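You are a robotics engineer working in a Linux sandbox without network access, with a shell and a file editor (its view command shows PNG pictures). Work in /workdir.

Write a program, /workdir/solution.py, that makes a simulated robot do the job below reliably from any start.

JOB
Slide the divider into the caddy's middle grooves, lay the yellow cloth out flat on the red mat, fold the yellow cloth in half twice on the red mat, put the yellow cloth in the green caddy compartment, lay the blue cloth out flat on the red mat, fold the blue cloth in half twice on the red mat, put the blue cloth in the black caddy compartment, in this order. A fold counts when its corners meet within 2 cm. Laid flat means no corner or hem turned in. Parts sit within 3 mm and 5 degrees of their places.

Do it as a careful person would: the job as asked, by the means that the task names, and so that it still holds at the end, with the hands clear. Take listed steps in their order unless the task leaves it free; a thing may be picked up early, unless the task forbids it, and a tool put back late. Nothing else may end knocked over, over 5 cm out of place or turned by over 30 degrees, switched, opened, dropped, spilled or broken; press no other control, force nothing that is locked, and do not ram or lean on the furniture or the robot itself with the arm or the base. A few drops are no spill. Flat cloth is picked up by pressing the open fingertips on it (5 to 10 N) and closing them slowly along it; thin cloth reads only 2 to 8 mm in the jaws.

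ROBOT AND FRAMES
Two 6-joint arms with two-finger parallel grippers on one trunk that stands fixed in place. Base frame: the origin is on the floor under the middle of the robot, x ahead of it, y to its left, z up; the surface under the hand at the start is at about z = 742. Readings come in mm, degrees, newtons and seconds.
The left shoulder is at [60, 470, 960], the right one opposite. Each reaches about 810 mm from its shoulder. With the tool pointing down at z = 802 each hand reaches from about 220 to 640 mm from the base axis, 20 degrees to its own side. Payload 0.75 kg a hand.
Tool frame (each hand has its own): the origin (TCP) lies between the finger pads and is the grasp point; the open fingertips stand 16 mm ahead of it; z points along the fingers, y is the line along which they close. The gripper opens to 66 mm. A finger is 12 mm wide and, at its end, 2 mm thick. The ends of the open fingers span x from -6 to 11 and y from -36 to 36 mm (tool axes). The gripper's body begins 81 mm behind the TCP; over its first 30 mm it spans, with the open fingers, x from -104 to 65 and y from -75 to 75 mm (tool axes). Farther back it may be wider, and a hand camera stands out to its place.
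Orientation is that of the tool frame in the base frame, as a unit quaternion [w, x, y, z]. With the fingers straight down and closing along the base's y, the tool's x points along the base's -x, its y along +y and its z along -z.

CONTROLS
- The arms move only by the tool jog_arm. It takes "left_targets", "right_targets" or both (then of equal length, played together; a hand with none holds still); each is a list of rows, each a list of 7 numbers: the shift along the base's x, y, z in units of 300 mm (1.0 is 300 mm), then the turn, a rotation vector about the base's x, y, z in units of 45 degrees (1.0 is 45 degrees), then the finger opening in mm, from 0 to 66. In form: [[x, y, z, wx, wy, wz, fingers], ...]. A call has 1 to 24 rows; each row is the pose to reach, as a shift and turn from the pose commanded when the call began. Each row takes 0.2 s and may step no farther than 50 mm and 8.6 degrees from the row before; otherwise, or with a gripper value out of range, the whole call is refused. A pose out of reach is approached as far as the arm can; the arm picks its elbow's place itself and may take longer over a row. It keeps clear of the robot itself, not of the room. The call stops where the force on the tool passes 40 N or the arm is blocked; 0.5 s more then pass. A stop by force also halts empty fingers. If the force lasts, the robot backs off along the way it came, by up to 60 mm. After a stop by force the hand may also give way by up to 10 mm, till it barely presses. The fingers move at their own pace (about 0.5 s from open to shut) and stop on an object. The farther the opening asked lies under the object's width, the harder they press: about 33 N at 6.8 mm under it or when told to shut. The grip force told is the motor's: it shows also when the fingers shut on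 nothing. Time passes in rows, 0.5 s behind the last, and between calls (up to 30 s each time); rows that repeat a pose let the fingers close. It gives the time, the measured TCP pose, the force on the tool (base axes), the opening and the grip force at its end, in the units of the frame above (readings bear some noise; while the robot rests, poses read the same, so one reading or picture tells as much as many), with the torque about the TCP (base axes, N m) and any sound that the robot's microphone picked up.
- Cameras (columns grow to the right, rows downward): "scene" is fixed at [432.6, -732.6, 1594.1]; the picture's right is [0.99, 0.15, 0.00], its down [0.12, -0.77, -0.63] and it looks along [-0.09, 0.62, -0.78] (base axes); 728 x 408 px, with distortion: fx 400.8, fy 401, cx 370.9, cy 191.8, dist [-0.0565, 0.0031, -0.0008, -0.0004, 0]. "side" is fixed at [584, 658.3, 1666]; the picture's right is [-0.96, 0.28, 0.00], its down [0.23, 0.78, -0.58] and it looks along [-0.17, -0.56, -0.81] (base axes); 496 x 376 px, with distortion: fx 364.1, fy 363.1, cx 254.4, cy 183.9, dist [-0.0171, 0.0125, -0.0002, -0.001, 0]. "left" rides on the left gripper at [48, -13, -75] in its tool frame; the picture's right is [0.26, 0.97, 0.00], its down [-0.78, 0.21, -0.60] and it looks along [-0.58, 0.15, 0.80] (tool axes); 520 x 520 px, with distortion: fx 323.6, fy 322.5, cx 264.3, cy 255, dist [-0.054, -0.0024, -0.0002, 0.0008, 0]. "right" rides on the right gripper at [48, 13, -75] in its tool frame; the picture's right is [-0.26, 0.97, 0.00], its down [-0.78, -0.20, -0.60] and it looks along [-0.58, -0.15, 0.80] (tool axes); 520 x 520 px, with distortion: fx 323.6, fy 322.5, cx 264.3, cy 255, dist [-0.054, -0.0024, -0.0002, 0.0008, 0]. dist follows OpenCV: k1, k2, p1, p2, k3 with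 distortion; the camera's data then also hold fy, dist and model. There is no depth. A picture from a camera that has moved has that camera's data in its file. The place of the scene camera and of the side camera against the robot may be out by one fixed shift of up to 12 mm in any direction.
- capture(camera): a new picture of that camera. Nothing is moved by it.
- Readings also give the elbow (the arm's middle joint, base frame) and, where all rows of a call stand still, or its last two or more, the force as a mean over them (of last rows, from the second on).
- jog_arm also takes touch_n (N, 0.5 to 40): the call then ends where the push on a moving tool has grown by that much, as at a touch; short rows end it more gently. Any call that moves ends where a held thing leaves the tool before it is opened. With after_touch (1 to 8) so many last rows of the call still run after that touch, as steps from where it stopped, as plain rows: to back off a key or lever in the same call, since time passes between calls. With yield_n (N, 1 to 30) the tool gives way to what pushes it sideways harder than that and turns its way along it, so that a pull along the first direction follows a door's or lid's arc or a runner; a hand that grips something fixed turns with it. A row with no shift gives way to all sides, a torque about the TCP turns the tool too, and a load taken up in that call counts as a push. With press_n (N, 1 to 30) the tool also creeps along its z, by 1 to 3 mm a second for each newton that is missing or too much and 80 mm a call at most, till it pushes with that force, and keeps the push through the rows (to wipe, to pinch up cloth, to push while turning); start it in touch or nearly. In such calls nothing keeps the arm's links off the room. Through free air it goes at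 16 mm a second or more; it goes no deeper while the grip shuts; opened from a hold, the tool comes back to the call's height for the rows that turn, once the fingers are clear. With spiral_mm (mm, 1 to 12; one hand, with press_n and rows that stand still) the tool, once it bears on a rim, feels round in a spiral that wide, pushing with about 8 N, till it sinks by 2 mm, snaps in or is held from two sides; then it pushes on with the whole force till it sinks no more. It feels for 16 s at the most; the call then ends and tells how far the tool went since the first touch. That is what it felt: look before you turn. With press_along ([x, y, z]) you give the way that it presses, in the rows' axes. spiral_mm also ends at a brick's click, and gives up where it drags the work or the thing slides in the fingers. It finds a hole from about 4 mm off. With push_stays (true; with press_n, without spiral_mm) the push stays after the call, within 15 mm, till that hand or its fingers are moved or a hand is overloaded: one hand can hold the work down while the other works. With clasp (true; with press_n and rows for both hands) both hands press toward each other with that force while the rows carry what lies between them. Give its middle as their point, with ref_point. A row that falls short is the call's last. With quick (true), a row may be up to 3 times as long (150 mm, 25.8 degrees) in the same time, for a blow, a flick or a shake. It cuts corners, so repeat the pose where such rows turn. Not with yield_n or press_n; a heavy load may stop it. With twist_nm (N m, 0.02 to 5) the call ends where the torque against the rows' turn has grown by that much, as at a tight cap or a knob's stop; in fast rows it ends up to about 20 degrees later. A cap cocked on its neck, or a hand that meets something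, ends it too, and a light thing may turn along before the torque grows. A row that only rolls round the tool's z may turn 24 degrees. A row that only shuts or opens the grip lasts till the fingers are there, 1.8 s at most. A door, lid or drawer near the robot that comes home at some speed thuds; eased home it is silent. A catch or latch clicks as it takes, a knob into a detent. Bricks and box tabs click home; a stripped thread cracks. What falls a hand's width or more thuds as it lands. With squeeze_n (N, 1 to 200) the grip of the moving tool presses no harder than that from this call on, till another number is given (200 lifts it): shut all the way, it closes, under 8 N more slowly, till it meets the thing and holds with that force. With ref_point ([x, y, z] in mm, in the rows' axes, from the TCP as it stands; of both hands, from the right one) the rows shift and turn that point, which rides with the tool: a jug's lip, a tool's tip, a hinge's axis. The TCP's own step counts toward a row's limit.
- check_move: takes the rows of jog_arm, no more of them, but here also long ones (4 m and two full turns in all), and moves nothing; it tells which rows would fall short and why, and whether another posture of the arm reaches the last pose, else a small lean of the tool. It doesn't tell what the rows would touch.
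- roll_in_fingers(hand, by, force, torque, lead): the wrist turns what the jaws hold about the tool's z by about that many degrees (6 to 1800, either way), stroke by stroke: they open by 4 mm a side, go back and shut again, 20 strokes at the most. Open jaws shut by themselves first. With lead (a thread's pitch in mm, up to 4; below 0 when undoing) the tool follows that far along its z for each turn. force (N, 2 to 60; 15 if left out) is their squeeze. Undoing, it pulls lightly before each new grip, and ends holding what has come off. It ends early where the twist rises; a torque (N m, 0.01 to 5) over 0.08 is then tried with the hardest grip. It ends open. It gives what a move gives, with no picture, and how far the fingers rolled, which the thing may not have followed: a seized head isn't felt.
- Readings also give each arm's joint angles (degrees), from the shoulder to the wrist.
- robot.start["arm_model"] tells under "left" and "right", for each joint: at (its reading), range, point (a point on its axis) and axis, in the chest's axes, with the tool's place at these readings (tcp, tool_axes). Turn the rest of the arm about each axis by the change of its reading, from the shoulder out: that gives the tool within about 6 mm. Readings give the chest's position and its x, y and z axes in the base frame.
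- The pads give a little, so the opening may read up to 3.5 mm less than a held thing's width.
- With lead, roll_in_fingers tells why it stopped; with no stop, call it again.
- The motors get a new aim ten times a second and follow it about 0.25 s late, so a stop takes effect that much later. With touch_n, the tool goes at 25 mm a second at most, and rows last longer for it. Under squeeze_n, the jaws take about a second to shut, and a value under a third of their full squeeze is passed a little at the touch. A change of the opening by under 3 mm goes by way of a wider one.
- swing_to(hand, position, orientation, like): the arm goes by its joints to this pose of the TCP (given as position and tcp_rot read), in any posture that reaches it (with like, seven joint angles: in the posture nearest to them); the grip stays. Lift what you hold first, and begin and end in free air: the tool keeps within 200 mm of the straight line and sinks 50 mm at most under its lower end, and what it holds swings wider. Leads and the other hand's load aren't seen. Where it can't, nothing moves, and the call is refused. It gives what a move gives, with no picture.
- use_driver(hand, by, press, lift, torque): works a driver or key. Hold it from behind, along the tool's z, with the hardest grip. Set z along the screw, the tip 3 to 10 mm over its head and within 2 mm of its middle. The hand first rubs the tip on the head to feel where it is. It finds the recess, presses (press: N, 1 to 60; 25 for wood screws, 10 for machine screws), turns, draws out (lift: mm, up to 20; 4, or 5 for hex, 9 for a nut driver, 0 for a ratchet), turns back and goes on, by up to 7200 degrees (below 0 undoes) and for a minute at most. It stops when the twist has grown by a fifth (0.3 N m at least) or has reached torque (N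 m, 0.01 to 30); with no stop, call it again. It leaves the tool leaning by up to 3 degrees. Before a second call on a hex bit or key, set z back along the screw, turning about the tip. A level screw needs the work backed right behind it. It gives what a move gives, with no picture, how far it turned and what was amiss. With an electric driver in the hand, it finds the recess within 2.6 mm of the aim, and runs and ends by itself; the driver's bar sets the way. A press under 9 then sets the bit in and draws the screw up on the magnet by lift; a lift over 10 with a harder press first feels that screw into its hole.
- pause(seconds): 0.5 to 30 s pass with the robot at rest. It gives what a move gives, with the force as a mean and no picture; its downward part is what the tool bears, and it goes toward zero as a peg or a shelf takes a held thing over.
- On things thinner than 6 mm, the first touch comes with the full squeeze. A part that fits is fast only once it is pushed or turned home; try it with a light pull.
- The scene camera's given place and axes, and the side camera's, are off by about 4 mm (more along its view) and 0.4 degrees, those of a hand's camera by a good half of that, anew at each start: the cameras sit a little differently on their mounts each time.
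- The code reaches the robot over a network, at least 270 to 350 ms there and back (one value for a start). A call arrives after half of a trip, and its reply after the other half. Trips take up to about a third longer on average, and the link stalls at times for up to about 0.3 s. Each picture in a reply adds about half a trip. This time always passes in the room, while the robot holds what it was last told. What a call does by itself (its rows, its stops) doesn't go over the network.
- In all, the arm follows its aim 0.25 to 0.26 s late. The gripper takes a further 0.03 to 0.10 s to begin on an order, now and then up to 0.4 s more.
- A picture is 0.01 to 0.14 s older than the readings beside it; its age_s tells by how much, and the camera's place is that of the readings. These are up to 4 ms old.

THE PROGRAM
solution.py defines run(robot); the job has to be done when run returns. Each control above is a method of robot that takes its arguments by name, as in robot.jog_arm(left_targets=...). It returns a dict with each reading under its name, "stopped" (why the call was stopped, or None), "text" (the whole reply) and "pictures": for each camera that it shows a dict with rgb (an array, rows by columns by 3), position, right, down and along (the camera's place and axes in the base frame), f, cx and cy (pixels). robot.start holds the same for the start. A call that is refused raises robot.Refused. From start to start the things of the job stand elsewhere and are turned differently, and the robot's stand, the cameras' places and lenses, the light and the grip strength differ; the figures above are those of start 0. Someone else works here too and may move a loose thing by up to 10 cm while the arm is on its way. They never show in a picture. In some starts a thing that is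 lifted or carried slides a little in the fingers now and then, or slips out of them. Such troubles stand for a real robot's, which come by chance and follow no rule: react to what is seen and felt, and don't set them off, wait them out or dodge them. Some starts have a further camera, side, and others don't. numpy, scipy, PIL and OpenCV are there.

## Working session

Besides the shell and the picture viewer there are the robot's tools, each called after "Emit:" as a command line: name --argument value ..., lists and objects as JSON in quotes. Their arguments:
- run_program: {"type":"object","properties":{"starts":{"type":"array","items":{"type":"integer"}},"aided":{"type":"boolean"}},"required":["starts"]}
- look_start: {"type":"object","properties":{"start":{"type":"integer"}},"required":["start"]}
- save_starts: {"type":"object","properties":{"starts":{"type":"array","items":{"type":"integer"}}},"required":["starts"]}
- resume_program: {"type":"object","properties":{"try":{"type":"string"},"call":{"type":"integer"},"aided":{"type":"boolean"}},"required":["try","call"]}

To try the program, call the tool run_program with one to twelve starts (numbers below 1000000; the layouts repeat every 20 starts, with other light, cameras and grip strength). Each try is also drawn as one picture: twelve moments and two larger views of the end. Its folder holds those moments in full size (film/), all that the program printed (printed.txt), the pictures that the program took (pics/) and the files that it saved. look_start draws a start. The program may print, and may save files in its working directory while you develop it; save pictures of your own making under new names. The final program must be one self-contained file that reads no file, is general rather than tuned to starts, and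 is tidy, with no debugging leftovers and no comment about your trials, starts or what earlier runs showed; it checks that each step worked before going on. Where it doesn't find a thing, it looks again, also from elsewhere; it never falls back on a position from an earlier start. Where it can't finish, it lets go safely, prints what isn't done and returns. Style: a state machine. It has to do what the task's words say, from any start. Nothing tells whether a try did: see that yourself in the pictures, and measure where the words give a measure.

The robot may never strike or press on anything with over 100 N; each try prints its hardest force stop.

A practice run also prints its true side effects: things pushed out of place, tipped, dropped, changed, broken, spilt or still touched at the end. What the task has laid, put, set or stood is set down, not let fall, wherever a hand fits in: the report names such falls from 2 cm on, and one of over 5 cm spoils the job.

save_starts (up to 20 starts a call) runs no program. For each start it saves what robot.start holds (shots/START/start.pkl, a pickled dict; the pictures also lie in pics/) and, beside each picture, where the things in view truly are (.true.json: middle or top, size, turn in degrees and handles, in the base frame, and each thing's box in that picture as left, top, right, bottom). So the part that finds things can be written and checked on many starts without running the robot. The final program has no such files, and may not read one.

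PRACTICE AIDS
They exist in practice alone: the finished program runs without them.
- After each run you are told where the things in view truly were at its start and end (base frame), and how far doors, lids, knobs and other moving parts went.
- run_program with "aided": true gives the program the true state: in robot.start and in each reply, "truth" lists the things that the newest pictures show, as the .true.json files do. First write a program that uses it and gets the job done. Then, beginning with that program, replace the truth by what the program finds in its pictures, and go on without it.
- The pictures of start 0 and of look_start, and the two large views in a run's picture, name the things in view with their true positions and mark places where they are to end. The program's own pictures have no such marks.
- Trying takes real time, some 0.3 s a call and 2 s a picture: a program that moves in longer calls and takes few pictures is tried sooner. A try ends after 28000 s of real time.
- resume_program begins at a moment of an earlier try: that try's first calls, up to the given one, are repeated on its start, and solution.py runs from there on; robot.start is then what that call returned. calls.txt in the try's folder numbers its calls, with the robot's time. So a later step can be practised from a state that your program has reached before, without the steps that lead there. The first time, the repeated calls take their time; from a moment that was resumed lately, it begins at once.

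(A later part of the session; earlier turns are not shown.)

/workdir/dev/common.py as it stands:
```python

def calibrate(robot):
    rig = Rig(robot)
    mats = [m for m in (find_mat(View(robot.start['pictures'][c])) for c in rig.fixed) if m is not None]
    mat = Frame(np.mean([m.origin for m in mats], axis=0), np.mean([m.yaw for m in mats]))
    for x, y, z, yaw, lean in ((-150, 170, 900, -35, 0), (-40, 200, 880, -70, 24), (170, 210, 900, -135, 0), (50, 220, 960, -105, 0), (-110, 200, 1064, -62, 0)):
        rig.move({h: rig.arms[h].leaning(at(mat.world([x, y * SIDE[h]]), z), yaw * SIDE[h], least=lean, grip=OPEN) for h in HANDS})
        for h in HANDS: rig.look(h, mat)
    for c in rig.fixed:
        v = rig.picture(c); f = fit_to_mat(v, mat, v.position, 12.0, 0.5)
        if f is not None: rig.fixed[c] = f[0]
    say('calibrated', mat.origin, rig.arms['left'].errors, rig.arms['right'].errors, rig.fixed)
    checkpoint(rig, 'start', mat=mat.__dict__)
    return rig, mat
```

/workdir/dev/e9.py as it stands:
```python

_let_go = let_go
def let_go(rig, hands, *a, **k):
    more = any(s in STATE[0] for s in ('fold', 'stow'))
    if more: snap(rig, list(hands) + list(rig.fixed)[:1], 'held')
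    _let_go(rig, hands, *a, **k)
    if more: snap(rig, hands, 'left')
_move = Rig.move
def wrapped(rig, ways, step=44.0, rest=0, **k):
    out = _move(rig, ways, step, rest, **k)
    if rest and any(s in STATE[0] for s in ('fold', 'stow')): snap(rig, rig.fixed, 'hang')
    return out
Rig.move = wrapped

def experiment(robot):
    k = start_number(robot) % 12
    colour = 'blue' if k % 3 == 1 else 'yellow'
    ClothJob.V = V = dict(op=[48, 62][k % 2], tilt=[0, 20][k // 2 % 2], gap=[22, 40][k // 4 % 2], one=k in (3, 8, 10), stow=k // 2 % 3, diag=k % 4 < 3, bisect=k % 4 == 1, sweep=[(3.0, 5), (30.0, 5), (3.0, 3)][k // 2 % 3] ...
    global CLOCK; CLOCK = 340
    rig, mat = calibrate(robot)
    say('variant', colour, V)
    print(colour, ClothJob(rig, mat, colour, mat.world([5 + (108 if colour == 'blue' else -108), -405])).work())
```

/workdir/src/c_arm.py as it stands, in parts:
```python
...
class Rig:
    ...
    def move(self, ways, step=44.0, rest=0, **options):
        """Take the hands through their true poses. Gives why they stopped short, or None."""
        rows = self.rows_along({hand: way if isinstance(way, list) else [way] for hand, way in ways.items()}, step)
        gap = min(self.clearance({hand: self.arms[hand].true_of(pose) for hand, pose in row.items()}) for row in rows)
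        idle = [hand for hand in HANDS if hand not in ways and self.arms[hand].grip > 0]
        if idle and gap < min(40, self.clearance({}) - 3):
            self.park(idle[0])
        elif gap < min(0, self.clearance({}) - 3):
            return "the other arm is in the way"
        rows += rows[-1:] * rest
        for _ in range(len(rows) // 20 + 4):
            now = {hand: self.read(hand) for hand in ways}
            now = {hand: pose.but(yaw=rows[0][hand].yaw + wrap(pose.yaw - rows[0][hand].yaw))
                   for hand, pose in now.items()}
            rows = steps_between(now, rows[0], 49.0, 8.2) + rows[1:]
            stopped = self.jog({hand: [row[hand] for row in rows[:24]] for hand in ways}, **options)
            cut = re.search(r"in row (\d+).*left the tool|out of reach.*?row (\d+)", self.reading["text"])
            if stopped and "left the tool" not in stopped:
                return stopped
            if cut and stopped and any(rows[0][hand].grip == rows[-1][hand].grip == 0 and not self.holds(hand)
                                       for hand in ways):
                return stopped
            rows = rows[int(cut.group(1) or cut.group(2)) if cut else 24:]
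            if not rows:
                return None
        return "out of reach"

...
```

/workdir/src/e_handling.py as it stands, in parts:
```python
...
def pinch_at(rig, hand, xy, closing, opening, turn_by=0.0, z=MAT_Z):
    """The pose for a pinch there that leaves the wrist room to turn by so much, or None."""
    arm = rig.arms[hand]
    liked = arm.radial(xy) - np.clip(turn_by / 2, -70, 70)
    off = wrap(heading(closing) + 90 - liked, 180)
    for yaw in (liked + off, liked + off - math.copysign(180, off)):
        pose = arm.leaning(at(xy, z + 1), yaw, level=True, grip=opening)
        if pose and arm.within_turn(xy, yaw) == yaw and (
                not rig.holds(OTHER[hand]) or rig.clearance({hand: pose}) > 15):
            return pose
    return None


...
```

```bash
cd /workdir && sed -i 's/elif gap < min(0, self.clearance({}) - 3):/elif gap < min(-12, self.clearance({}) - 3):/' src/c_arm.py && sed -i 's/rig.clearance({hand: pose}) > 15):/rig.clearance({hand: pose}) > 5):/' src/e_handling.py && bash dev/build.sh dev/common.py dev/e9.py && cat dev/flow.py dev/charts.py dev/show.py dev/lib.py dev/tools.py
```

```text
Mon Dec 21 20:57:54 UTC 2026
import sys,re,glob
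run=sys.argv[1]
ks=eval(sys.argv[2]) if len(sys.argv)>2 else sorted(int(d.split('start')[-1]) for d in glob.glob('/workdir/runs/%s_start*'%run))
for k in ks:
    out=[];last=None
    for l in open('/workdir/runs/%s_start%d/trace.txt'%(run,k)):
        if l.startswith('=='):
            m=re.match(r'== (\w):(\S+) -> (\S+) t=(\d+) real=(\d+) ?(.*)',l)
            name=m.group(2).replace('take_','').replace('inspect','I').replace('draw_out','draw').replace('neighbour','nb').replace('smooth','sm')
            out.append((m.group(1).upper()+': ' if m.group(1)!=last else '')+name+('('+m.group(6).strip()+')' if m.group(6).strip() else '')); last=m.group(1); t=m.group(4),m.group(5)
        elif 'Error' in l: out.append(l.strip())
    print(k,' '.join(out),'t=%s real=%s'%t)
import sys; sys.path.insert(0,'/workdir/dev')
from lib import *
import re
def pinches(run, state):
    """fingertip pairs where the hands came down in that state"""
    out=[]; lines=[l for l in open(run+'/trace.txt') if (' '+state+' ') in l and 'pinch' in l]
    for l in lines[1:2]:
        for m in re.finditer(r'\| (\w) tip\[([^\]]*)\] aim\S*.*? yaw(-?\d+).*? o([\d.]+)', l):
            tip=np.array(m.group(2).split(),float)[:2]; d=toward(float(m.group(3))+90)*float(m.group(4))/2
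            out+= [tip+d, tip-d]
    ops=re.findall(r' o([\d.]+) g(\d+)', lines[-1]) if lines else []
    return out, ' '.join('%s/%s'%o for o in ops)
def chart_img(run, state, crop=(60,560,0,500), scale=0.62, sub='see', marks_from=None):
    vs=[view_of(p) for k,p,r in caps(run) if r['tag'].startswith(state+' ') and re.search(sub, r['tag'])]
    if not vs: return None
    ch=Chart(mat_of(run),'yellow' if state[0]=='y' else 'blue',vs); marks,ops=pinches(run,marks_from or state)
    im=draw_chart(ch,vs,1.0,marks)
    im=im[crop[0]:crop[1], im.shape[1]-crop[3]:im.shape[1]-crop[2]].copy()
    cv2.putText(im,'%s %s %d %s'%(run.split('start')[-1],state[2:].replace('take_','')[:4]+state[-1],ch.area//1000,ops),(5,26),0,0.9,(255,255,255),2)
    return cv2.resize(im,None,fx=scale,fy=scale,interpolation=cv2.INTER_AREA)
def states(run): return [l.split()[1] for l in open(run+'/trace.txt') if l.startswith('==')]
if __name__=='__main__':
    ims=[]
    for k in eval(sys.argv[2]):
        run='/workdir/runs/%s_start%d'%(sys.argv[1],k)
        for st in states(run):
            if any(re.search(t,st) for t in sys.argv[3].split(',')):
                im=chart_img(run,st,scale=float(sys.argv[5]) if len(sys.argv)>5 else 0.62)
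                if im is not None: ims.append(im)
    grid(ims,int(sys.argv[4]),'/workdir/pics/o.png')
import sys; sys.path.insert(0,'/workdir/dev')
from lib import *
def pics(run, pats, cams=None, half=330, centre=(450,20,880)):
    out=[]
    for k,p,r in caps(run):
        if any(re.search(t, r['tag']) for t in pats) and (cams is None or k in cams):
            im=p['rgb'][:,:,::-1].copy()
            if k in('scene','side'):
                u,v=proj(p,[centre])[0]; h=int(half*p['f']/np.linalg.norm(np.array(centre)-p['position']))
                im=cv2.getRectSubPix(im,(2*h,2*h),(float(u),float(v))); im=cv2.resize(im,(520,520),interpolation=cv2.INTER_CUBIC)
            cv2.putText(im,'%s %s %s'%(run.split('start')[-1],k[:2],r['tag']),(5,28),0,0.95,(0,255,0),2)
            out.append(im)
    return out
import re
if __name__=='__main__':
    ims=[]
    for k in eval(sys.argv[2]):
        ims+=pics('/workdir/runs/%s_start%d'%(sys.argv[1],k),sys.argv[3].split(','),sys.argv[6].split(',') if len(sys.argv)>6 else None)
    grid(ims,int(sys.argv[4]),'/workdir/pics/o.png',int(sys.argv[5]))
import glob
for _f in sorted(glob.glob('/workdir/src/*.py')):
    exec(compile(open(_f).read(), _f, 'exec'))
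from tools import *
def qmat(q): return Rotation.from_quat([q[1], q[2], q[3], q[0]]).as_matrix()
def truth_of(i):
    d = {}
    for f in glob.glob(f'/workdir/shots/{i % 20}/pics/*.true.json'):
        for t in json.load(open(f))['things']: d[t['name']] = t
    return d
np.set_printoptions(suppress=True, precision=2, linewidth=170)
def view_of(p): return View(p, p.get('cast'))
def draw_chart(ch, views, scale=0.6, marks=()):
    local = np.stack(np.meshgrid(*map(np.arange, ch.LOW, ch.HIGH), indexing="ij"), axis=-1)
    pts = np.concatenate([ch.mat.world(local), np.full((*local.shape[:2], 1), 743.5)], axis=-1)
    acc = np.zeros((*pts.shape[:2], 3)); W = np.zeros(pts.shape[:2]) + 1e-12
    for v in views:
        px = v.project(pts.reshape(-1, 3)).astype(np.float32).reshape(*pts.shape[:2], 2)
        im = cv2.remap(v.rgb, px, None, cv2.INTER_CUBIC); c = v.colours_at(pts)
        good = (c.is_mat() | c.is_table() | c.is_blue() | (c.blue < -0.5) & (c.bright > 35) | (c.bright > 90))
        w = (v.sharpness_at(pts) * (0.02 * (c.bright > 0) + cv2.GaussianBlur(morph(good, cv2.MORPH_CLOSE, 4).astype(np.float32), (0, 0), 2))) ** 4
        acc += w[..., None] * im; W += w
    im = np.clip(acc / W[..., None] * 1.15, 0, 255).astype(np.uint8)[::-1, ::-1, ::-1].copy()
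    def P(xy):
        c = ch.HIGH - 1 - ch.mat.local(xy); return (int(c[1]), int(c[0]))
    if ch.area > 500:
        o, free = ch.outline()
        for p, f in zip(o[::4], free[::4]): cv2.circle(im, P(p), 1, (0, 255, 0) if f else (255, 0, 255), -1)
        for c in ch.corners():
            cv2.circle(im, P(c.tip), 6, (255, 255, 255), 1); cv2.putText(im, '%.0f/%.1f' % (c.angle, c.doubt), P(c.tip - 12 * c.inward), 0, 0.55, (255, 255, 255), 2)
    for m in marks: cv2.drawMarker(im, P(m), (255, 255, 0), 0, 14, 2)
    return cv2.resize(im, None, fx=scale, fy=scale, interpolation=cv2.INTER_AREA)
def mat_of(run):
    return Frame(**{k: v for k, v in pickle.load(open(sorted(glob.glob(run + '/cp_*.pkl'))[0], 'rb'))['mat'].items() if k != 'axes'})
import pickle, json, glob, os, sys
import numpy as np, cv2
def load(run):
    return pickle.load(open(run + '/log.pkl', 'rb'))
def lastrun(k=-1):
    return sorted(glob.glob('/workdir/runs/*'))[k]
def proj(p, P):
    R = np.array([p['right'], p['down'], p['along']])
    Q = (np.atleast_2d(P) - p['position']) @ R.T
    x = Q[:, :2] / Q[:, 2:]
    r2 = (x ** 2).sum(1, keepdims=True)
    d = p['dist']
    x = x * (1 + d[0] * r2 + d[1] * r2 ** 2)
    out = x * [p['f'], p['fy']] + [p['cx'], p['cy']]
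    out[(Q[:, 2] < 5) | (r2[:, 0] > 2.5)] = np.nan
    return out
def rect(c, size, yaw, z, n=30):
    a = np.radians(yaw); u = np.array([np.cos(a), np.sin(a)]) * size[0] / 2; v = np.array([-np.sin(a), np.cos(a)]) * size[1] / 2
    cs = [np.array(c[:2]) + s * u + t * v for s, t in [(1, 1), (1, -1), (-1, -1), (-1, 1), (1, 1)]]
    pts = np.vstack([np.linspace(cs[i], cs[i + 1], n) for i in range(4)])
    return np.c_[pts, np.full(len(pts), z)]
def poly(im, uv, col=(0, 255, 0)):
    for a, b in zip(uv[:-1], uv[1:]):
        if np.isfinite(a).all() and np.isfinite(b).all():
            cv2.line(im, tuple((a * 16).astype(int)), tuple((b * 16).astype(int)), col, 1, cv2.LINE_AA, 4)
def grid(ims, n, path, size=None):
    if size: ims = [cv2.resize(i, (int(i.shape[1] * size / i.shape[0]), size), interpolation=cv2.INTER_AREA if size < i.shape[0] else cv2.INTER_CUBIC) for i in ims]
    H = max(i.shape[0] for i in ims); W = max(i.shape[1] for i in ims)
    ims = [cv2.copyMakeBorder(i, 0, H - i.shape[0], 0, W - i.shape[1], cv2.BORDER_CONSTANT) for i in ims]
    while len(ims) % n: ims.append(np.zeros_like(ims[0]))
    cv2.imwrite(path, np.vstack([np.hstack(ims[i:i + n]) for i in range(0, len(ims), n)]))
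def ortho(p, x0, x1, y0, y1, z=742, s=1.0):
    """top view: up = +x, left = +y"""
    xs = np.arange(x1, x0, -1 / s); ys = np.arange(y1, y0, -1 / s)
    X, Y = np.meshgrid(xs, ys, indexing='ij')
    uv = proj(p, np.c_[X.ravel(), Y.ravel(), np.full(X.size, z)]).astype(np.float32)
    uv = np.nan_to_num(uv, nan=-10).reshape(*X.shape, 2)
    return cv2.remap(p['rgb'][:, :, ::-1].copy(), uv[..., 0], uv[..., 1], cv2.INTER_CUBIC)
def caps(run):
    return [(kw, rep['pictures'][kw], rep) for n, kw, rep in load(run) if n == 'cap']
def sheet(run, n=4, size=390, sel=None, path='/workdir/pics/o.png', sq=True):
    ims = []
    for i, (c, p, rep) in enumerate(caps(run)):
        if sel is not None and i not in sel: continue
        im = p['rgb'][:, :, ::-1].copy()
        if sq and im.shape[1] > im.shape[0]:
            u = proj(p, [[430, 30, 850]])[0, 0]; h = im.shape[0]
            a = int(np.clip(u - h / 2, 0, im.shape[1] - h)); im = im[:, a:a + h].copy()
        cv2.putText(im, '%d %s' % (i, c), (5, 22), 0, 0.7, (0, 255, 0), 2)
        ims.append(im)
    grid(ims, n, path, size)
if __name__ == '__main__':
    run = sys.argv[1] if len(sys.argv) > 1 and sys.argv[1] != '-' else lastrun()
    sheet(run, int(sys.argv[2]) if len(sys.argv) > 2 else 4, int(sys.argv[3]) if len(sys.argv) > 3 else 390, eval(sys.argv[4]) if len(sys.argv) > 4 else None)
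```

Emit:
run_program --starts '[0,1,2,3,4,5,6,7,8,9,10,11]' --aided true

```text
start 0: the program ran to its end; ended at 325 s after 159 calls; force stops 0; side effects: none; picture: runs/011_start0/film.png
truly, at the start (base frame, mm): divider middle [337.0, -197.0, 770.0], turned 7.0 degrees; yellow cloth middle [369.0, 370.0, 761.0]; red mat top [450.0, 50.0, 742.0], turned -90.0 degrees; green caddy compartment top [347.0, -355.0, 747.0], turned -90.0 degrees; blue cloth middle [588.0, 385.0, 757.0]; black caddy compartment top [563.0, -355.0, 747.0], turned -90.0 degrees; slotted rest middle [337.0, -197.0, 749.0], turned 7.0 degrees; wooden caddy middle [455.0, -355.0, 761.0], turned -90.0 degrees
truly, at the end (base frame, mm): divider middle [337.0, -197.0, 770.0], turned 7.0 degrees; yellow cloth middle [298.0, 300.0, 759.0]; red mat top [450.0, 50.0, 742.0], turned -90.0 degrees; green caddy compartment top [347.0, -355.0, 747.0], turned -90.0 degrees; blue cloth middle [588.0, 386.0, 757.0]; black caddy compartment top [563.0, -355.0, 747.0], turned -90.0 degrees; slotted rest middle [337.0, -197.0, 749.0], turned 7.0 degrees; wooden caddy middle [455.0, -355.0, 761.0], turned -90.0 degrees
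yellow False

start 1: the program ran to its end; ended at 356 s after 160 calls; force stops 0; side effects: dusting cloth is still touched; picture: runs/011_start1/film.png
truly, at the start (base frame, mm): divider middle [334.0, -242.0, 770.0], turned 2.0 degrees; yellow cloth middle [319.0, 320.0, 761.0]; red mat top [400.0, 0.0, 742.0], turned -90.0 degrees; green caddy compartment top [297.0, -405.0, 747.0], turned -90.0 degrees; blue cloth middle [538.0, 335.0, 757.0]; black caddy compartment top [513.0, -405.0, 747.0], turned -90.0 degrees; slotted rest middle [334.0, -242.0, 749.0], turned 2.0 degrees
truly, at the end (base frame, mm): divider middle [334.0, -247.0, 770.0], turned 3.0 degrees; yellow cloth middle [313.0, 348.0, 761.0]; red mat top [400.0, 0.0, 742.0], turned -90.0 degrees; green caddy compartment top [297.0, -405.0, 747.0], turned -90.0 degrees; blue cloth middle [383.0, -98.0, 754.0]; black caddy compartment top [513.0, -405.0, 747.0], turned -90.0 degrees; slotted rest middle [334.0, -244.0, 749.0], turned 3.0 degrees; wooden caddy middle [405.0, -405.0, 761.0], turned -90.0 degrees
blue True

start 2: the program ran to its end; ended at 361 s after 152 calls; force stops 0; side effects: none; picture: runs/011_start2/film.png
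truly, at the start (base frame, mm): divider middle [328.0, -244.0, 770.0], turned 5.0 degrees; yellow cloth middle [319.0, 320.0, 761.0]; red mat top [400.0, 0.0, 742.0], turned -90.0 degrees; green caddy compartment top [297.0, -405.0, 747.0], turned -90.0 degrees; blue cloth middle [538.0, 335.0, 757.0]; black caddy compartment top [513.0, -405.0, 747.0], turned -90.0 degrees; slotted rest middle [328.0, -244.0, 749.0], turned 5.0 degrees; wooden caddy middle [405.0, -405.0, 761.0], turned -90.0 degrees
truly, at the end (base frame, mm): divider middle [328.0, -244.0, 770.0], turned 5.0 degrees; yellow cloth middle [488.0, -20.0, 745.0]; red mat top [400.0, 0.0, 742.0], turned -90.0 degrees; green caddy compartment top [297.0, -405.0, 747.0], turned -90.0 degrees; blue cloth middle [538.0, 335.0, 757.0]; black caddy compartment top [513.0, -405.0, 747.0], turned -90.0 degrees; slotted rest middle [328.0, -244.0, 749.0], turned 5.0 degrees; wooden caddy middle [405.0, -405.0, 761.0], turned -90.0 degrees
yellow True

start 3: the program ran to its end; ended at 361 s after 163 calls; force stops 1, the hardest at 40 N; side effects: none; picture: runs/011_start3/film.png
truly, at the start (base frame, mm): divider middle [308.0, -247.0, 770.0], turned -6.0 degrees; yellow cloth middle [319.0, 320.0, 761.0]; red mat top [400.0, 0.0, 742.0], turned -90.0 degrees; green caddy compartment top [297.0, -405.0, 747.0], turned -90.0 degrees; blue cloth middle [538.0, 335.0, 757.0]; black caddy compartment top [513.0, -405.0, 747.0], turned -90.0 degrees; slotted rest middle [308.0, -247.0, 749.0], turned -6.0 degrees; wooden caddy middle [405.0, -405.0, 761.0], turned -90.0 degrees
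truly, at the end (base frame, mm): divider middle [308.0, -247.0, 770.0], turned -6.0 degrees; yellow cloth middle [348.0, 37.0, 746.0]; red mat top [400.0, 0.0, 742.0], turned -90.0 degrees; green caddy compartment top [297.0, -405.0, 747.0], turned -90.0 degrees; blue cloth middle [538.0, 335.0, 757.0]; black caddy compartment top [513.0, -405.0, 747.0], turned -90.0 degrees; slotted rest middle [308.0, -247.0, 749.0], turned -6.0 degrees; wooden caddy middle [405.0, -405.0, 761.0], turned -90.0 degrees
yellow True

start 4: the program ran to its end; ended at 347 s after 148 calls; force stops 0; side effects: none; picture: runs/011_start4/film.png
truly, at the start (base frame, mm): divider middle [459.0, -195.0, 770.0], turned 5.0 degrees; yellow cloth middle [369.0, 370.0, 761.0]; red mat top [450.0, 50.0, 742.0], turned -90.0 degrees; green caddy compartment top [347.0, -355.0, 747.0], turned -90.0 degrees; blue cloth middle [588.0, 385.0, 757.0]; black caddy compartment top [563.0, -355.0, 747.0], turned -90.0 degrees; slotted rest middle [459.0, -195.0, 749.0], turned 5.0 degrees; wooden caddy middle [455.0, -355.0, 761.0], turned -90.0 degrees
truly, at the end (base frame, mm): divider middle [459.0, -195.0, 770.0], turned 5.0 degrees; yellow cloth middle [369.0, 370.0, 760.0]; red mat top [450.0, 50.0, 742.0], turned -90.0 degrees; green caddy compartment top [347.0, -355.0, 747.0], turned -90.0 degrees; blue cloth middle [522.0, -19.0, 748.0]; black caddy compartment top [563.0, -355.0, 747.0], turned -90.0 degrees; slotted rest middle [459.0, -195.0, 749.0], turned 5.0 degrees; wooden caddy middle [455.0, -355.0, 761.0], turned -90.0 degrees
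blue True

start 5: the program ran to its end; ended at 344 s after 150 calls; force stops 0; side effects: none; picture: runs/011_start5/film.png
truly, at the start (base frame, mm): divider middle [311.0, -255.0, 770.0], turned 1.0 degrees; yellow cloth middle [319.0, 320.0, 761.0]; red mat top [400.0, 0.0, 742.0], turned -90.0 degrees; green caddy compartment top [297.0, -405.0, 747.0], turned -90.0 degrees; blue cloth middle [538.0, 335.0, 757.0]; black caddy compartment top [513.0, -405.0, 747.0], turned -90.0 degrees; slotted rest middle [311.0, -255.0, 749.0], turned 1.0 degrees
truly, at the end (base frame, mm): divider middle [311.0, -255.0, 770.0], turned 1.0 degrees; yellow cloth middle [493.0, 24.0, 744.0]; red mat top [400.0, 0.0, 742.0], turned -90.0 degrees; green caddy compartment top [297.0, -405.0, 747.0], turned -90.0 degrees; blue cloth middle [538.0, 335.0, 757.0]; black caddy compartment top [513.0, -405.0, 747.0], turned -90.0 degrees; slotted rest middle [311.0, -255.0, 749.0], turned 1.0 degrees; wooden caddy middle [405.0, -405.0, 761.0], turned -90.0 degrees
yellow True

start 6: the program ran to its end; ended at 289 s after 140 calls; force stops 0; side effects: none; picture: runs/011_start6/film.png
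truly, at the start (base frame, mm): divider middle [385.0, -253.0, 770.0], turned 9.0 degrees; yellow cloth middle [319.0, 320.0, 761.0]; red mat top [400.0, 0.0, 742.0], turned -90.0 degrees; green caddy compartment top [297.0, -405.0, 747.0], turned -90.0 degrees; blue cloth middle [538.0, 335.0, 757.0]; black caddy compartment top [513.0, -405.0, 747.0], turned -90.0 degrees; slotted rest middle [385.0, -253.0, 749.0], turned 9.0 degrees; wooden caddy middle [405.0, -405.0, 761.0], turned -90.0 degrees
truly, at the end (base frame, mm): divider middle [385.0, -253.0, 770.0], turned 9.0 degrees; yellow cloth middle [426.0, 40.0, 745.0]; red mat top [400.0, 0.0, 742.0], turned -90.0 degrees; green caddy compartment top [297.0, -405.0, 747.0], turned -90.0 degrees; blue cloth middle [538.0, 335.0, 757.0]; black caddy compartment top [513.0, -405.0, 747.0], turned -90.0 degrees; slotted rest middle [385.0, -253.0, 749.0], turned 9.0 degrees; wooden caddy middle [405.0, -405.0, 761.0], turned -90.0 degrees
yellow True

start 7: the program ran to its end; ended at 367 s after 167 calls; force stops 0; side effects: dusting cloth is still touched; picture: runs/011_start7/film.png
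truly, at the start (base frame, mm): divider middle [372.0, -252.0, 770.0], turned -2.0 degrees; yellow cloth middle [319.0, 320.0, 761.0]; red mat top [400.0, 0.0, 742.0], turned -90.0 degrees; green caddy compartment top [297.0, -405.0, 747.0], turned -90.0 degrees; blue cloth middle [538.0, 335.0, 757.0]; black caddy compartment top [513.0, -405.0, 747.0], turned -90.0 degrees; slotted rest middle [372.0, -252.0, 749.0], turned -2.0 degrees; wooden caddy middle [405.0, -405.0, 761.0], turned -90.0 degrees
truly, at the end (base frame, mm): divider middle [372.0, -252.0, 770.0], turned -2.0 degrees; yellow cloth middle [316.0, 329.0, 760.0]; red mat top [400.0, 0.0, 742.0], turned -90.0 degrees; green caddy compartment top [297.0, -405.0, 747.0], turned -90.0 degrees; blue cloth middle [387.0, 31.0, 747.0]; black caddy compartment top [513.0, -405.0, 747.0], turned -90.0 degrees; slotted rest middle [372.0, -252.0, 749.0], turned -2.0 degrees; wooden caddy middle [405.0, -405.0, 761.0], turned -90.0 degrees
blue True

start 8: the program ran to its end; ended at 341 s after 152 calls; force stops 0; side effects: buffing cloth is still touched; picture: runs/011_start8/film.png
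truly, at the start (base frame, mm): divider middle [326.0, -246.0, 770.0], turned -8.0 degrees; yellow cloth middle [319.0, 320.0, 761.0]; red mat top [400.0, 0.0, 742.0], turned -90.0 degrees; green caddy compartment top [297.0, -405.0, 747.0], turned -90.0 degrees; blue cloth middle [538.0, 335.0, 757.0]; black caddy compartment top [513.0, -405.0, 747.0], turned -90.0 degrees; slotted rest middle [326.0, -246.0, 749.0], turned -8.0 degrees; wooden caddy middle [405.0, -405.0, 761.0], turned -90.0 degrees
truly, at the end (base frame, mm): divider middle [326.0, -246.0, 770.0], turned -8.0 degrees; yellow cloth middle [336.0, 168.0, 754.0]; red mat top [400.0, 0.0, 742.0], turned -90.0 degrees; green caddy compartment top [297.0, -405.0, 747.0], turned -90.0 degrees; blue cloth middle [538.0, 335.0, 757.0]; black caddy compartment top [513.0, -405.0, 747.0], turned -90.0 degrees; wooden caddy middle [405.0, -405.0, 761.0], turned -90.0 degrees; slotted rest middle [326.0, -246.0, 749.0], turned -8.0 degrees; battery tea light middle [270.0, -660.0, 758.0], turned -90.0 degrees; toadstool roof middle [440.0, -715.0, 768.0], turned -90.0 degrees
yellow True

start 9: the program ran to its end; ended at 357 s after 147 calls; force stops 0; side effects: none; picture: runs/011_start9/film.png
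truly, at the start (base frame, mm): divider middle [356.0, -261.0, 770.0], turned 1.0 degrees; yellow cloth middle [319.0, 320.0, 761.0]; red mat top [400.0, 0.0, 742.0], turned -90.0 degrees; green caddy compartment top [297.0, -405.0, 747.0], turned -90.0 degrees; blue cloth middle [538.0, 335.0, 757.0]; black caddy compartment top [513.0, -405.0, 747.0], turned -90.0 degrees; slotted rest middle [356.0, -261.0, 749.0], turned 1.0 degrees; wooden caddy middle [405.0, -405.0, 761.0], turned -90.0 degrees
truly, at the end (base frame, mm): divider middle [356.0, -261.0, 770.0], turned 1.0 degrees; yellow cloth middle [384.0, 14.0, 744.0]; red mat top [400.0, 0.0, 742.0], turned -90.0 degrees; green caddy compartment top [297.0, -405.0, 747.0], turned -90.0 degrees; blue cloth middle [538.0, 335.0, 757.0]; black caddy compartment top [513.0, -405.0, 747.0], turned -90.0 degrees; slotted rest middle [356.0, -261.0, 749.0], turned 1.0 degrees; wooden caddy middle [405.0, -405.0, 761.0], turned -90.0 degrees
yellow True

start 10: the program ran to its end; ended at 251 s after 127 calls; force stops 0; side effects: none; picture: runs/011_start10/film.png
truly, at the start (base frame, mm): divider middle [356.0, -254.0, 770.0], turned -8.0 degrees; yellow cloth middle [319.0, 320.0, 761.0]; red mat top [400.0, 0.0, 742.0], turned -90.0 degrees; green caddy compartment top [297.0, -405.0, 747.0], turned -90.0 degrees; blue cloth middle [538.0, 335.0, 757.0]; black caddy compartment top [513.0, -405.0, 747.0], turned -90.0 degrees; slotted rest middle [356.0, -254.0, 749.0], turned -8.0 degrees; wooden caddy middle [405.0, -405.0, 761.0], turned -90.0 degrees
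truly, at the end (base frame, mm): divider middle [356.0, -254.0, 770.0], turned -8.0 degrees; yellow cloth middle [317.0, 334.0, 760.0]; red mat top [400.0, 0.0, 742.0], turned -90.0 degrees; green caddy compartment top [297.0, -405.0, 747.0], turned -90.0 degrees; blue cloth middle [419.0, -30.0, 753.0]; black caddy compartment top [513.0, -405.0, 747.0], turned -90.0 degrees; slotted rest middle [356.0, -254.0, 749.0], turned -8.0 degrees; wooden caddy middle [405.0, -405.0, 761.0], turned -90.0 degrees
blue True

start 11: the program ran to its end; ended at 292 s after 139 calls; force stops 0; side effects: none; picture: runs/011_start11/film.png
truly, at the start (base frame, mm): divider middle [333.0, -190.0, 770.0], turned 1.0 degrees; yellow cloth middle [369.0, 370.0, 761.0]; red mat top [450.0, 50.0, 742.0], turned -90.0 degrees; green caddy compartment top [347.0, -355.0, 747.0], turned -90.0 degrees; blue cloth middle [588.0, 385.0, 757.0]; black caddy compartment top [563.0, -355.0, 747.0], turned -90.0 degrees; slotted rest middle [333.0, -190.0, 749.0], turned 1.0 degrees; wooden caddy middle [455.0, -355.0, 761.0], turned -90.0 degrees
truly, at the end (base frame, mm): divider middle [333.0, -193.0, 770.0], turned 1.0 degrees; yellow cloth middle [364.0, -365.0, 762.0]; red mat top [450.0, 50.0, 742.0], turned -90.0 degrees; green caddy compartment top [347.0, -355.0, 747.0], turned -90.0 degrees; blue cloth middle [588.0, 385.0, 757.0]; black caddy compartment top [563.0, -355.0, 747.0], turned -90.0 degrees; wooden caddy middle [455.0, -355.0, 761.0], turned -90.0 degrees; battery tea light middle [320.0, -610.0, 758.0], turned -90.0 degrees; slotted rest middle [333.0, -190.0, 749.0], turned 1.0 degrees; house wall middle [320.0, -705.0, 771.0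], turned -90.0 degrees; toadstool roof middle [490.0, -665.0, 768.0], turned -90.0 degrees
yellow True
```

```bash
cd /workdir && python3 dev/flow.py 011; grep -h "MOVE" runs/011_start*/trace.txt | cut -c1-150 | sort | uniq -c | sort -rn | head -30
```

```text
0 Y: I1(24k [153 188 178 144] m62 r27) any1 draw1 tail1 nb1 I2(64k [225 217 245 357] m45 r40) any2 draw2 I3(14k [161  60 121 125] m25 r29) any3 draw3 tail2 I4(14k [214 158 108  94] m69 r22) any4 draw4 tail3 I5(15k [108 179 113 115] m24 r12) any5 draw5 tail4 I6(13k [110 102 107 112] m18 r17) t=323 real=1453
1 B: I1(27k [170 141 123 197] m23 r32) any1 draw1 tail1 nb1 I2(75k [312 284 238 255] m30 r43) sm1 I3(76k [290 281 283 257] m23 r17) sm2 I4(77k [287 285 287 255] m23 r16) sm3 I5(77k [287 289 286 254] m23 r17) sm4 I6(76k [278 267 305 260] m15 r17) turn1 I7(53k [255 224 254 186] m33 r28) any2 draw2 tail2 I8(39k [181 257 182 158] m23 r29) any3 draw3 t=355 real=1417
2 Y: I1(25k [159 181 178 148] m57 r26) any1 draw1 tail1 nb1 I2(59k [249 201 229 323] m61 r32) any2 draw2 tail2 nb2 I3(72k [305 263 253 272] m37 r29) any3 draw3 tail3 nb3 nb4 t=361 real=1583
3 Y: I1(25k [151 190 179 138] m60 r27) any1 draw1 tail1 tail2 nb1 nb2 I2(75k [309 291 239 247] m22 r31) turn1 I3(63k [270 303 242 181] m29 r36) turn2 I4(57k [304 246 198 202] m17 r21) any2 draw2 tail3 nb3 draw3 tail4 nb4 t=361 real=1587
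4 B: I1(28k [178 141 128 197] m25 r28) any1 draw1 tail1 nb1 nb2 I2(40k [179 291 178 130] m14 r42) any2 draw2 tail2 tail3 I3(25k [226 146 224 124] m42 r29) any3 draw3 tail4 nb3 t=346 real=1651
5 Y: I1(24k [152 184 173 146] m58 r27) any1 draw1 tail1 nb1 I2(78k [297 269 293 265] m12 r8) sm1 I3(78k [297 271 293 263] m12 r9) sm2 I4(85k [288 294 299 295] m26 r19) turn1 I5(63k [280 271 250 210] m19 r21) sm3 I6(82k [270 301 294 288] m29 r20) turn2 I7(68k [288 242 280 242] m20 r15) turn3 I8(72k [297 256 284 249] m15 r11) t=343 real=1342
6 Y: I1(25k [247 158 104 163] m30 r27) any1 draw1 tail1 nb1 nb2 I2(76k [297 267 281 266] m15 r12) sm1 I3(79k [299 266 295 273] m10 r8) unroll1 I4(85k [303 288 278 298] m5 r8) pull1 I5(88k [301 295 293 301] m7 r7) fold_once1 check_once1(43k [151 309 146 280] m10 r9) fold_twice1 check_twice1(40k [151 262 146 282] m13 r9) t=288 real=1362
7 B: I1(27k [175 133 131 210] m28 r26) any1 draw1 tail1 nb1 I2(78k [310 258 253 289] m27 r29) sm1 I3(76k [307 255 266 275] m24 r17) sm2 I4(75k [300 255 294 256] m5 r4) unroll1 I5(83k [326 289 245 290] m31 r39) turn1 I6(73k [298 250 295 246] m6 r4) sm3 I7(80k [298 271 297 269] m5 r5) unroll2 I8(83k [302 288 285 280] m4 r19) turn2 I9(81k [297 289 295 261] m6 r11) any2 draw2 tail2 t=367 real=1459
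8 Y: I1(25k [158 189 182 147] m61 r27) any1 draw1 tail1 nb1 draw2 I2(17k [134 122  93 179] m31 r26) any2 draw3 tail2 nb2 draw4 I3(14k [ 84 119  88 158] m11 r31) any3 draw5 tail3 I4(26k [200 198 160 253] m83 r27) any4 draw6 t=341 real=1677
9 Y: I1(25k [156 181 178 147] m59 r27) any1 draw1 tail1 nb1 draw2 tail2 nb2 draw3 tail3 nb3 draw4 tail4 nb4 I2(78k [290 274 274 294] m18 r15) sm1 I3(80k [299 279 278 293] m20 r16) sm2 t=356 real=1714
10 B: I1(27k [170 142 123 197] m22 r32) any1 draw1 tail1 nb1 I2(78k [273 302 286 260] m12 r12) sm1 I3(77k [288 265 298 267] m5 r7) unroll1 I4(83k [302 290 279 283] m6 r12) pull1 I5(87k [301 297 288 295] m4 r3) fold_once1 check_once1(44k [296 151 297 151] m7 r5) fold_twice1 check_twice1(24k [ 84 150 259 144] m8 r22) t=250 real=1087
11 Y: I1(24k [154 186 173 146] m59 r27) any1 draw1 tail1 nb1 I2(80k [305 303 271 259] m18 r15) sm1 I3(81k [298 272 297 275] m3 r10) unroll1 I4(86k [298 291 295 290] m4 r4) fold_once1 check_once1(43k [150 300 149 290] m9 r7) fold_twice1 check_twice1(25k [196 173 165 148] m38 r27) stow1 check_stowed1 t=291 real=1239
      2    MOVE y:inspect3 see out of reach
      2    MOVE y:draw_out2  out of reach
      1    MOVE y:take_neighbour4 lay the other arm is in the way
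      1    MOVE y:take_neighbour2 see stopped in row 2 (left hand): the force on the tool passed its limit at 40 N (the readings are from after the stop); the
      1    MOVE y:take_any3 take.park out of reach
      1    MOVE y:draw_out5 park out of reach
      1    MOVE y:draw_out4 park out of reach
      1    MOVE y:draw_out4  out of reach
      1    MOVE y:draw_out2 start_again.let_go.let_go out of reach
      1    MOVE b:take_tail3 lay stopped in row 7 (left hand): the held thing left the tool; the commanded pose is now the measured one
```

```bash
cd /workdir/dev && python3 charts.py 011 "[6,10,11]" "inspect[345],check_" 5 0.6
```

```text
(no output)
```

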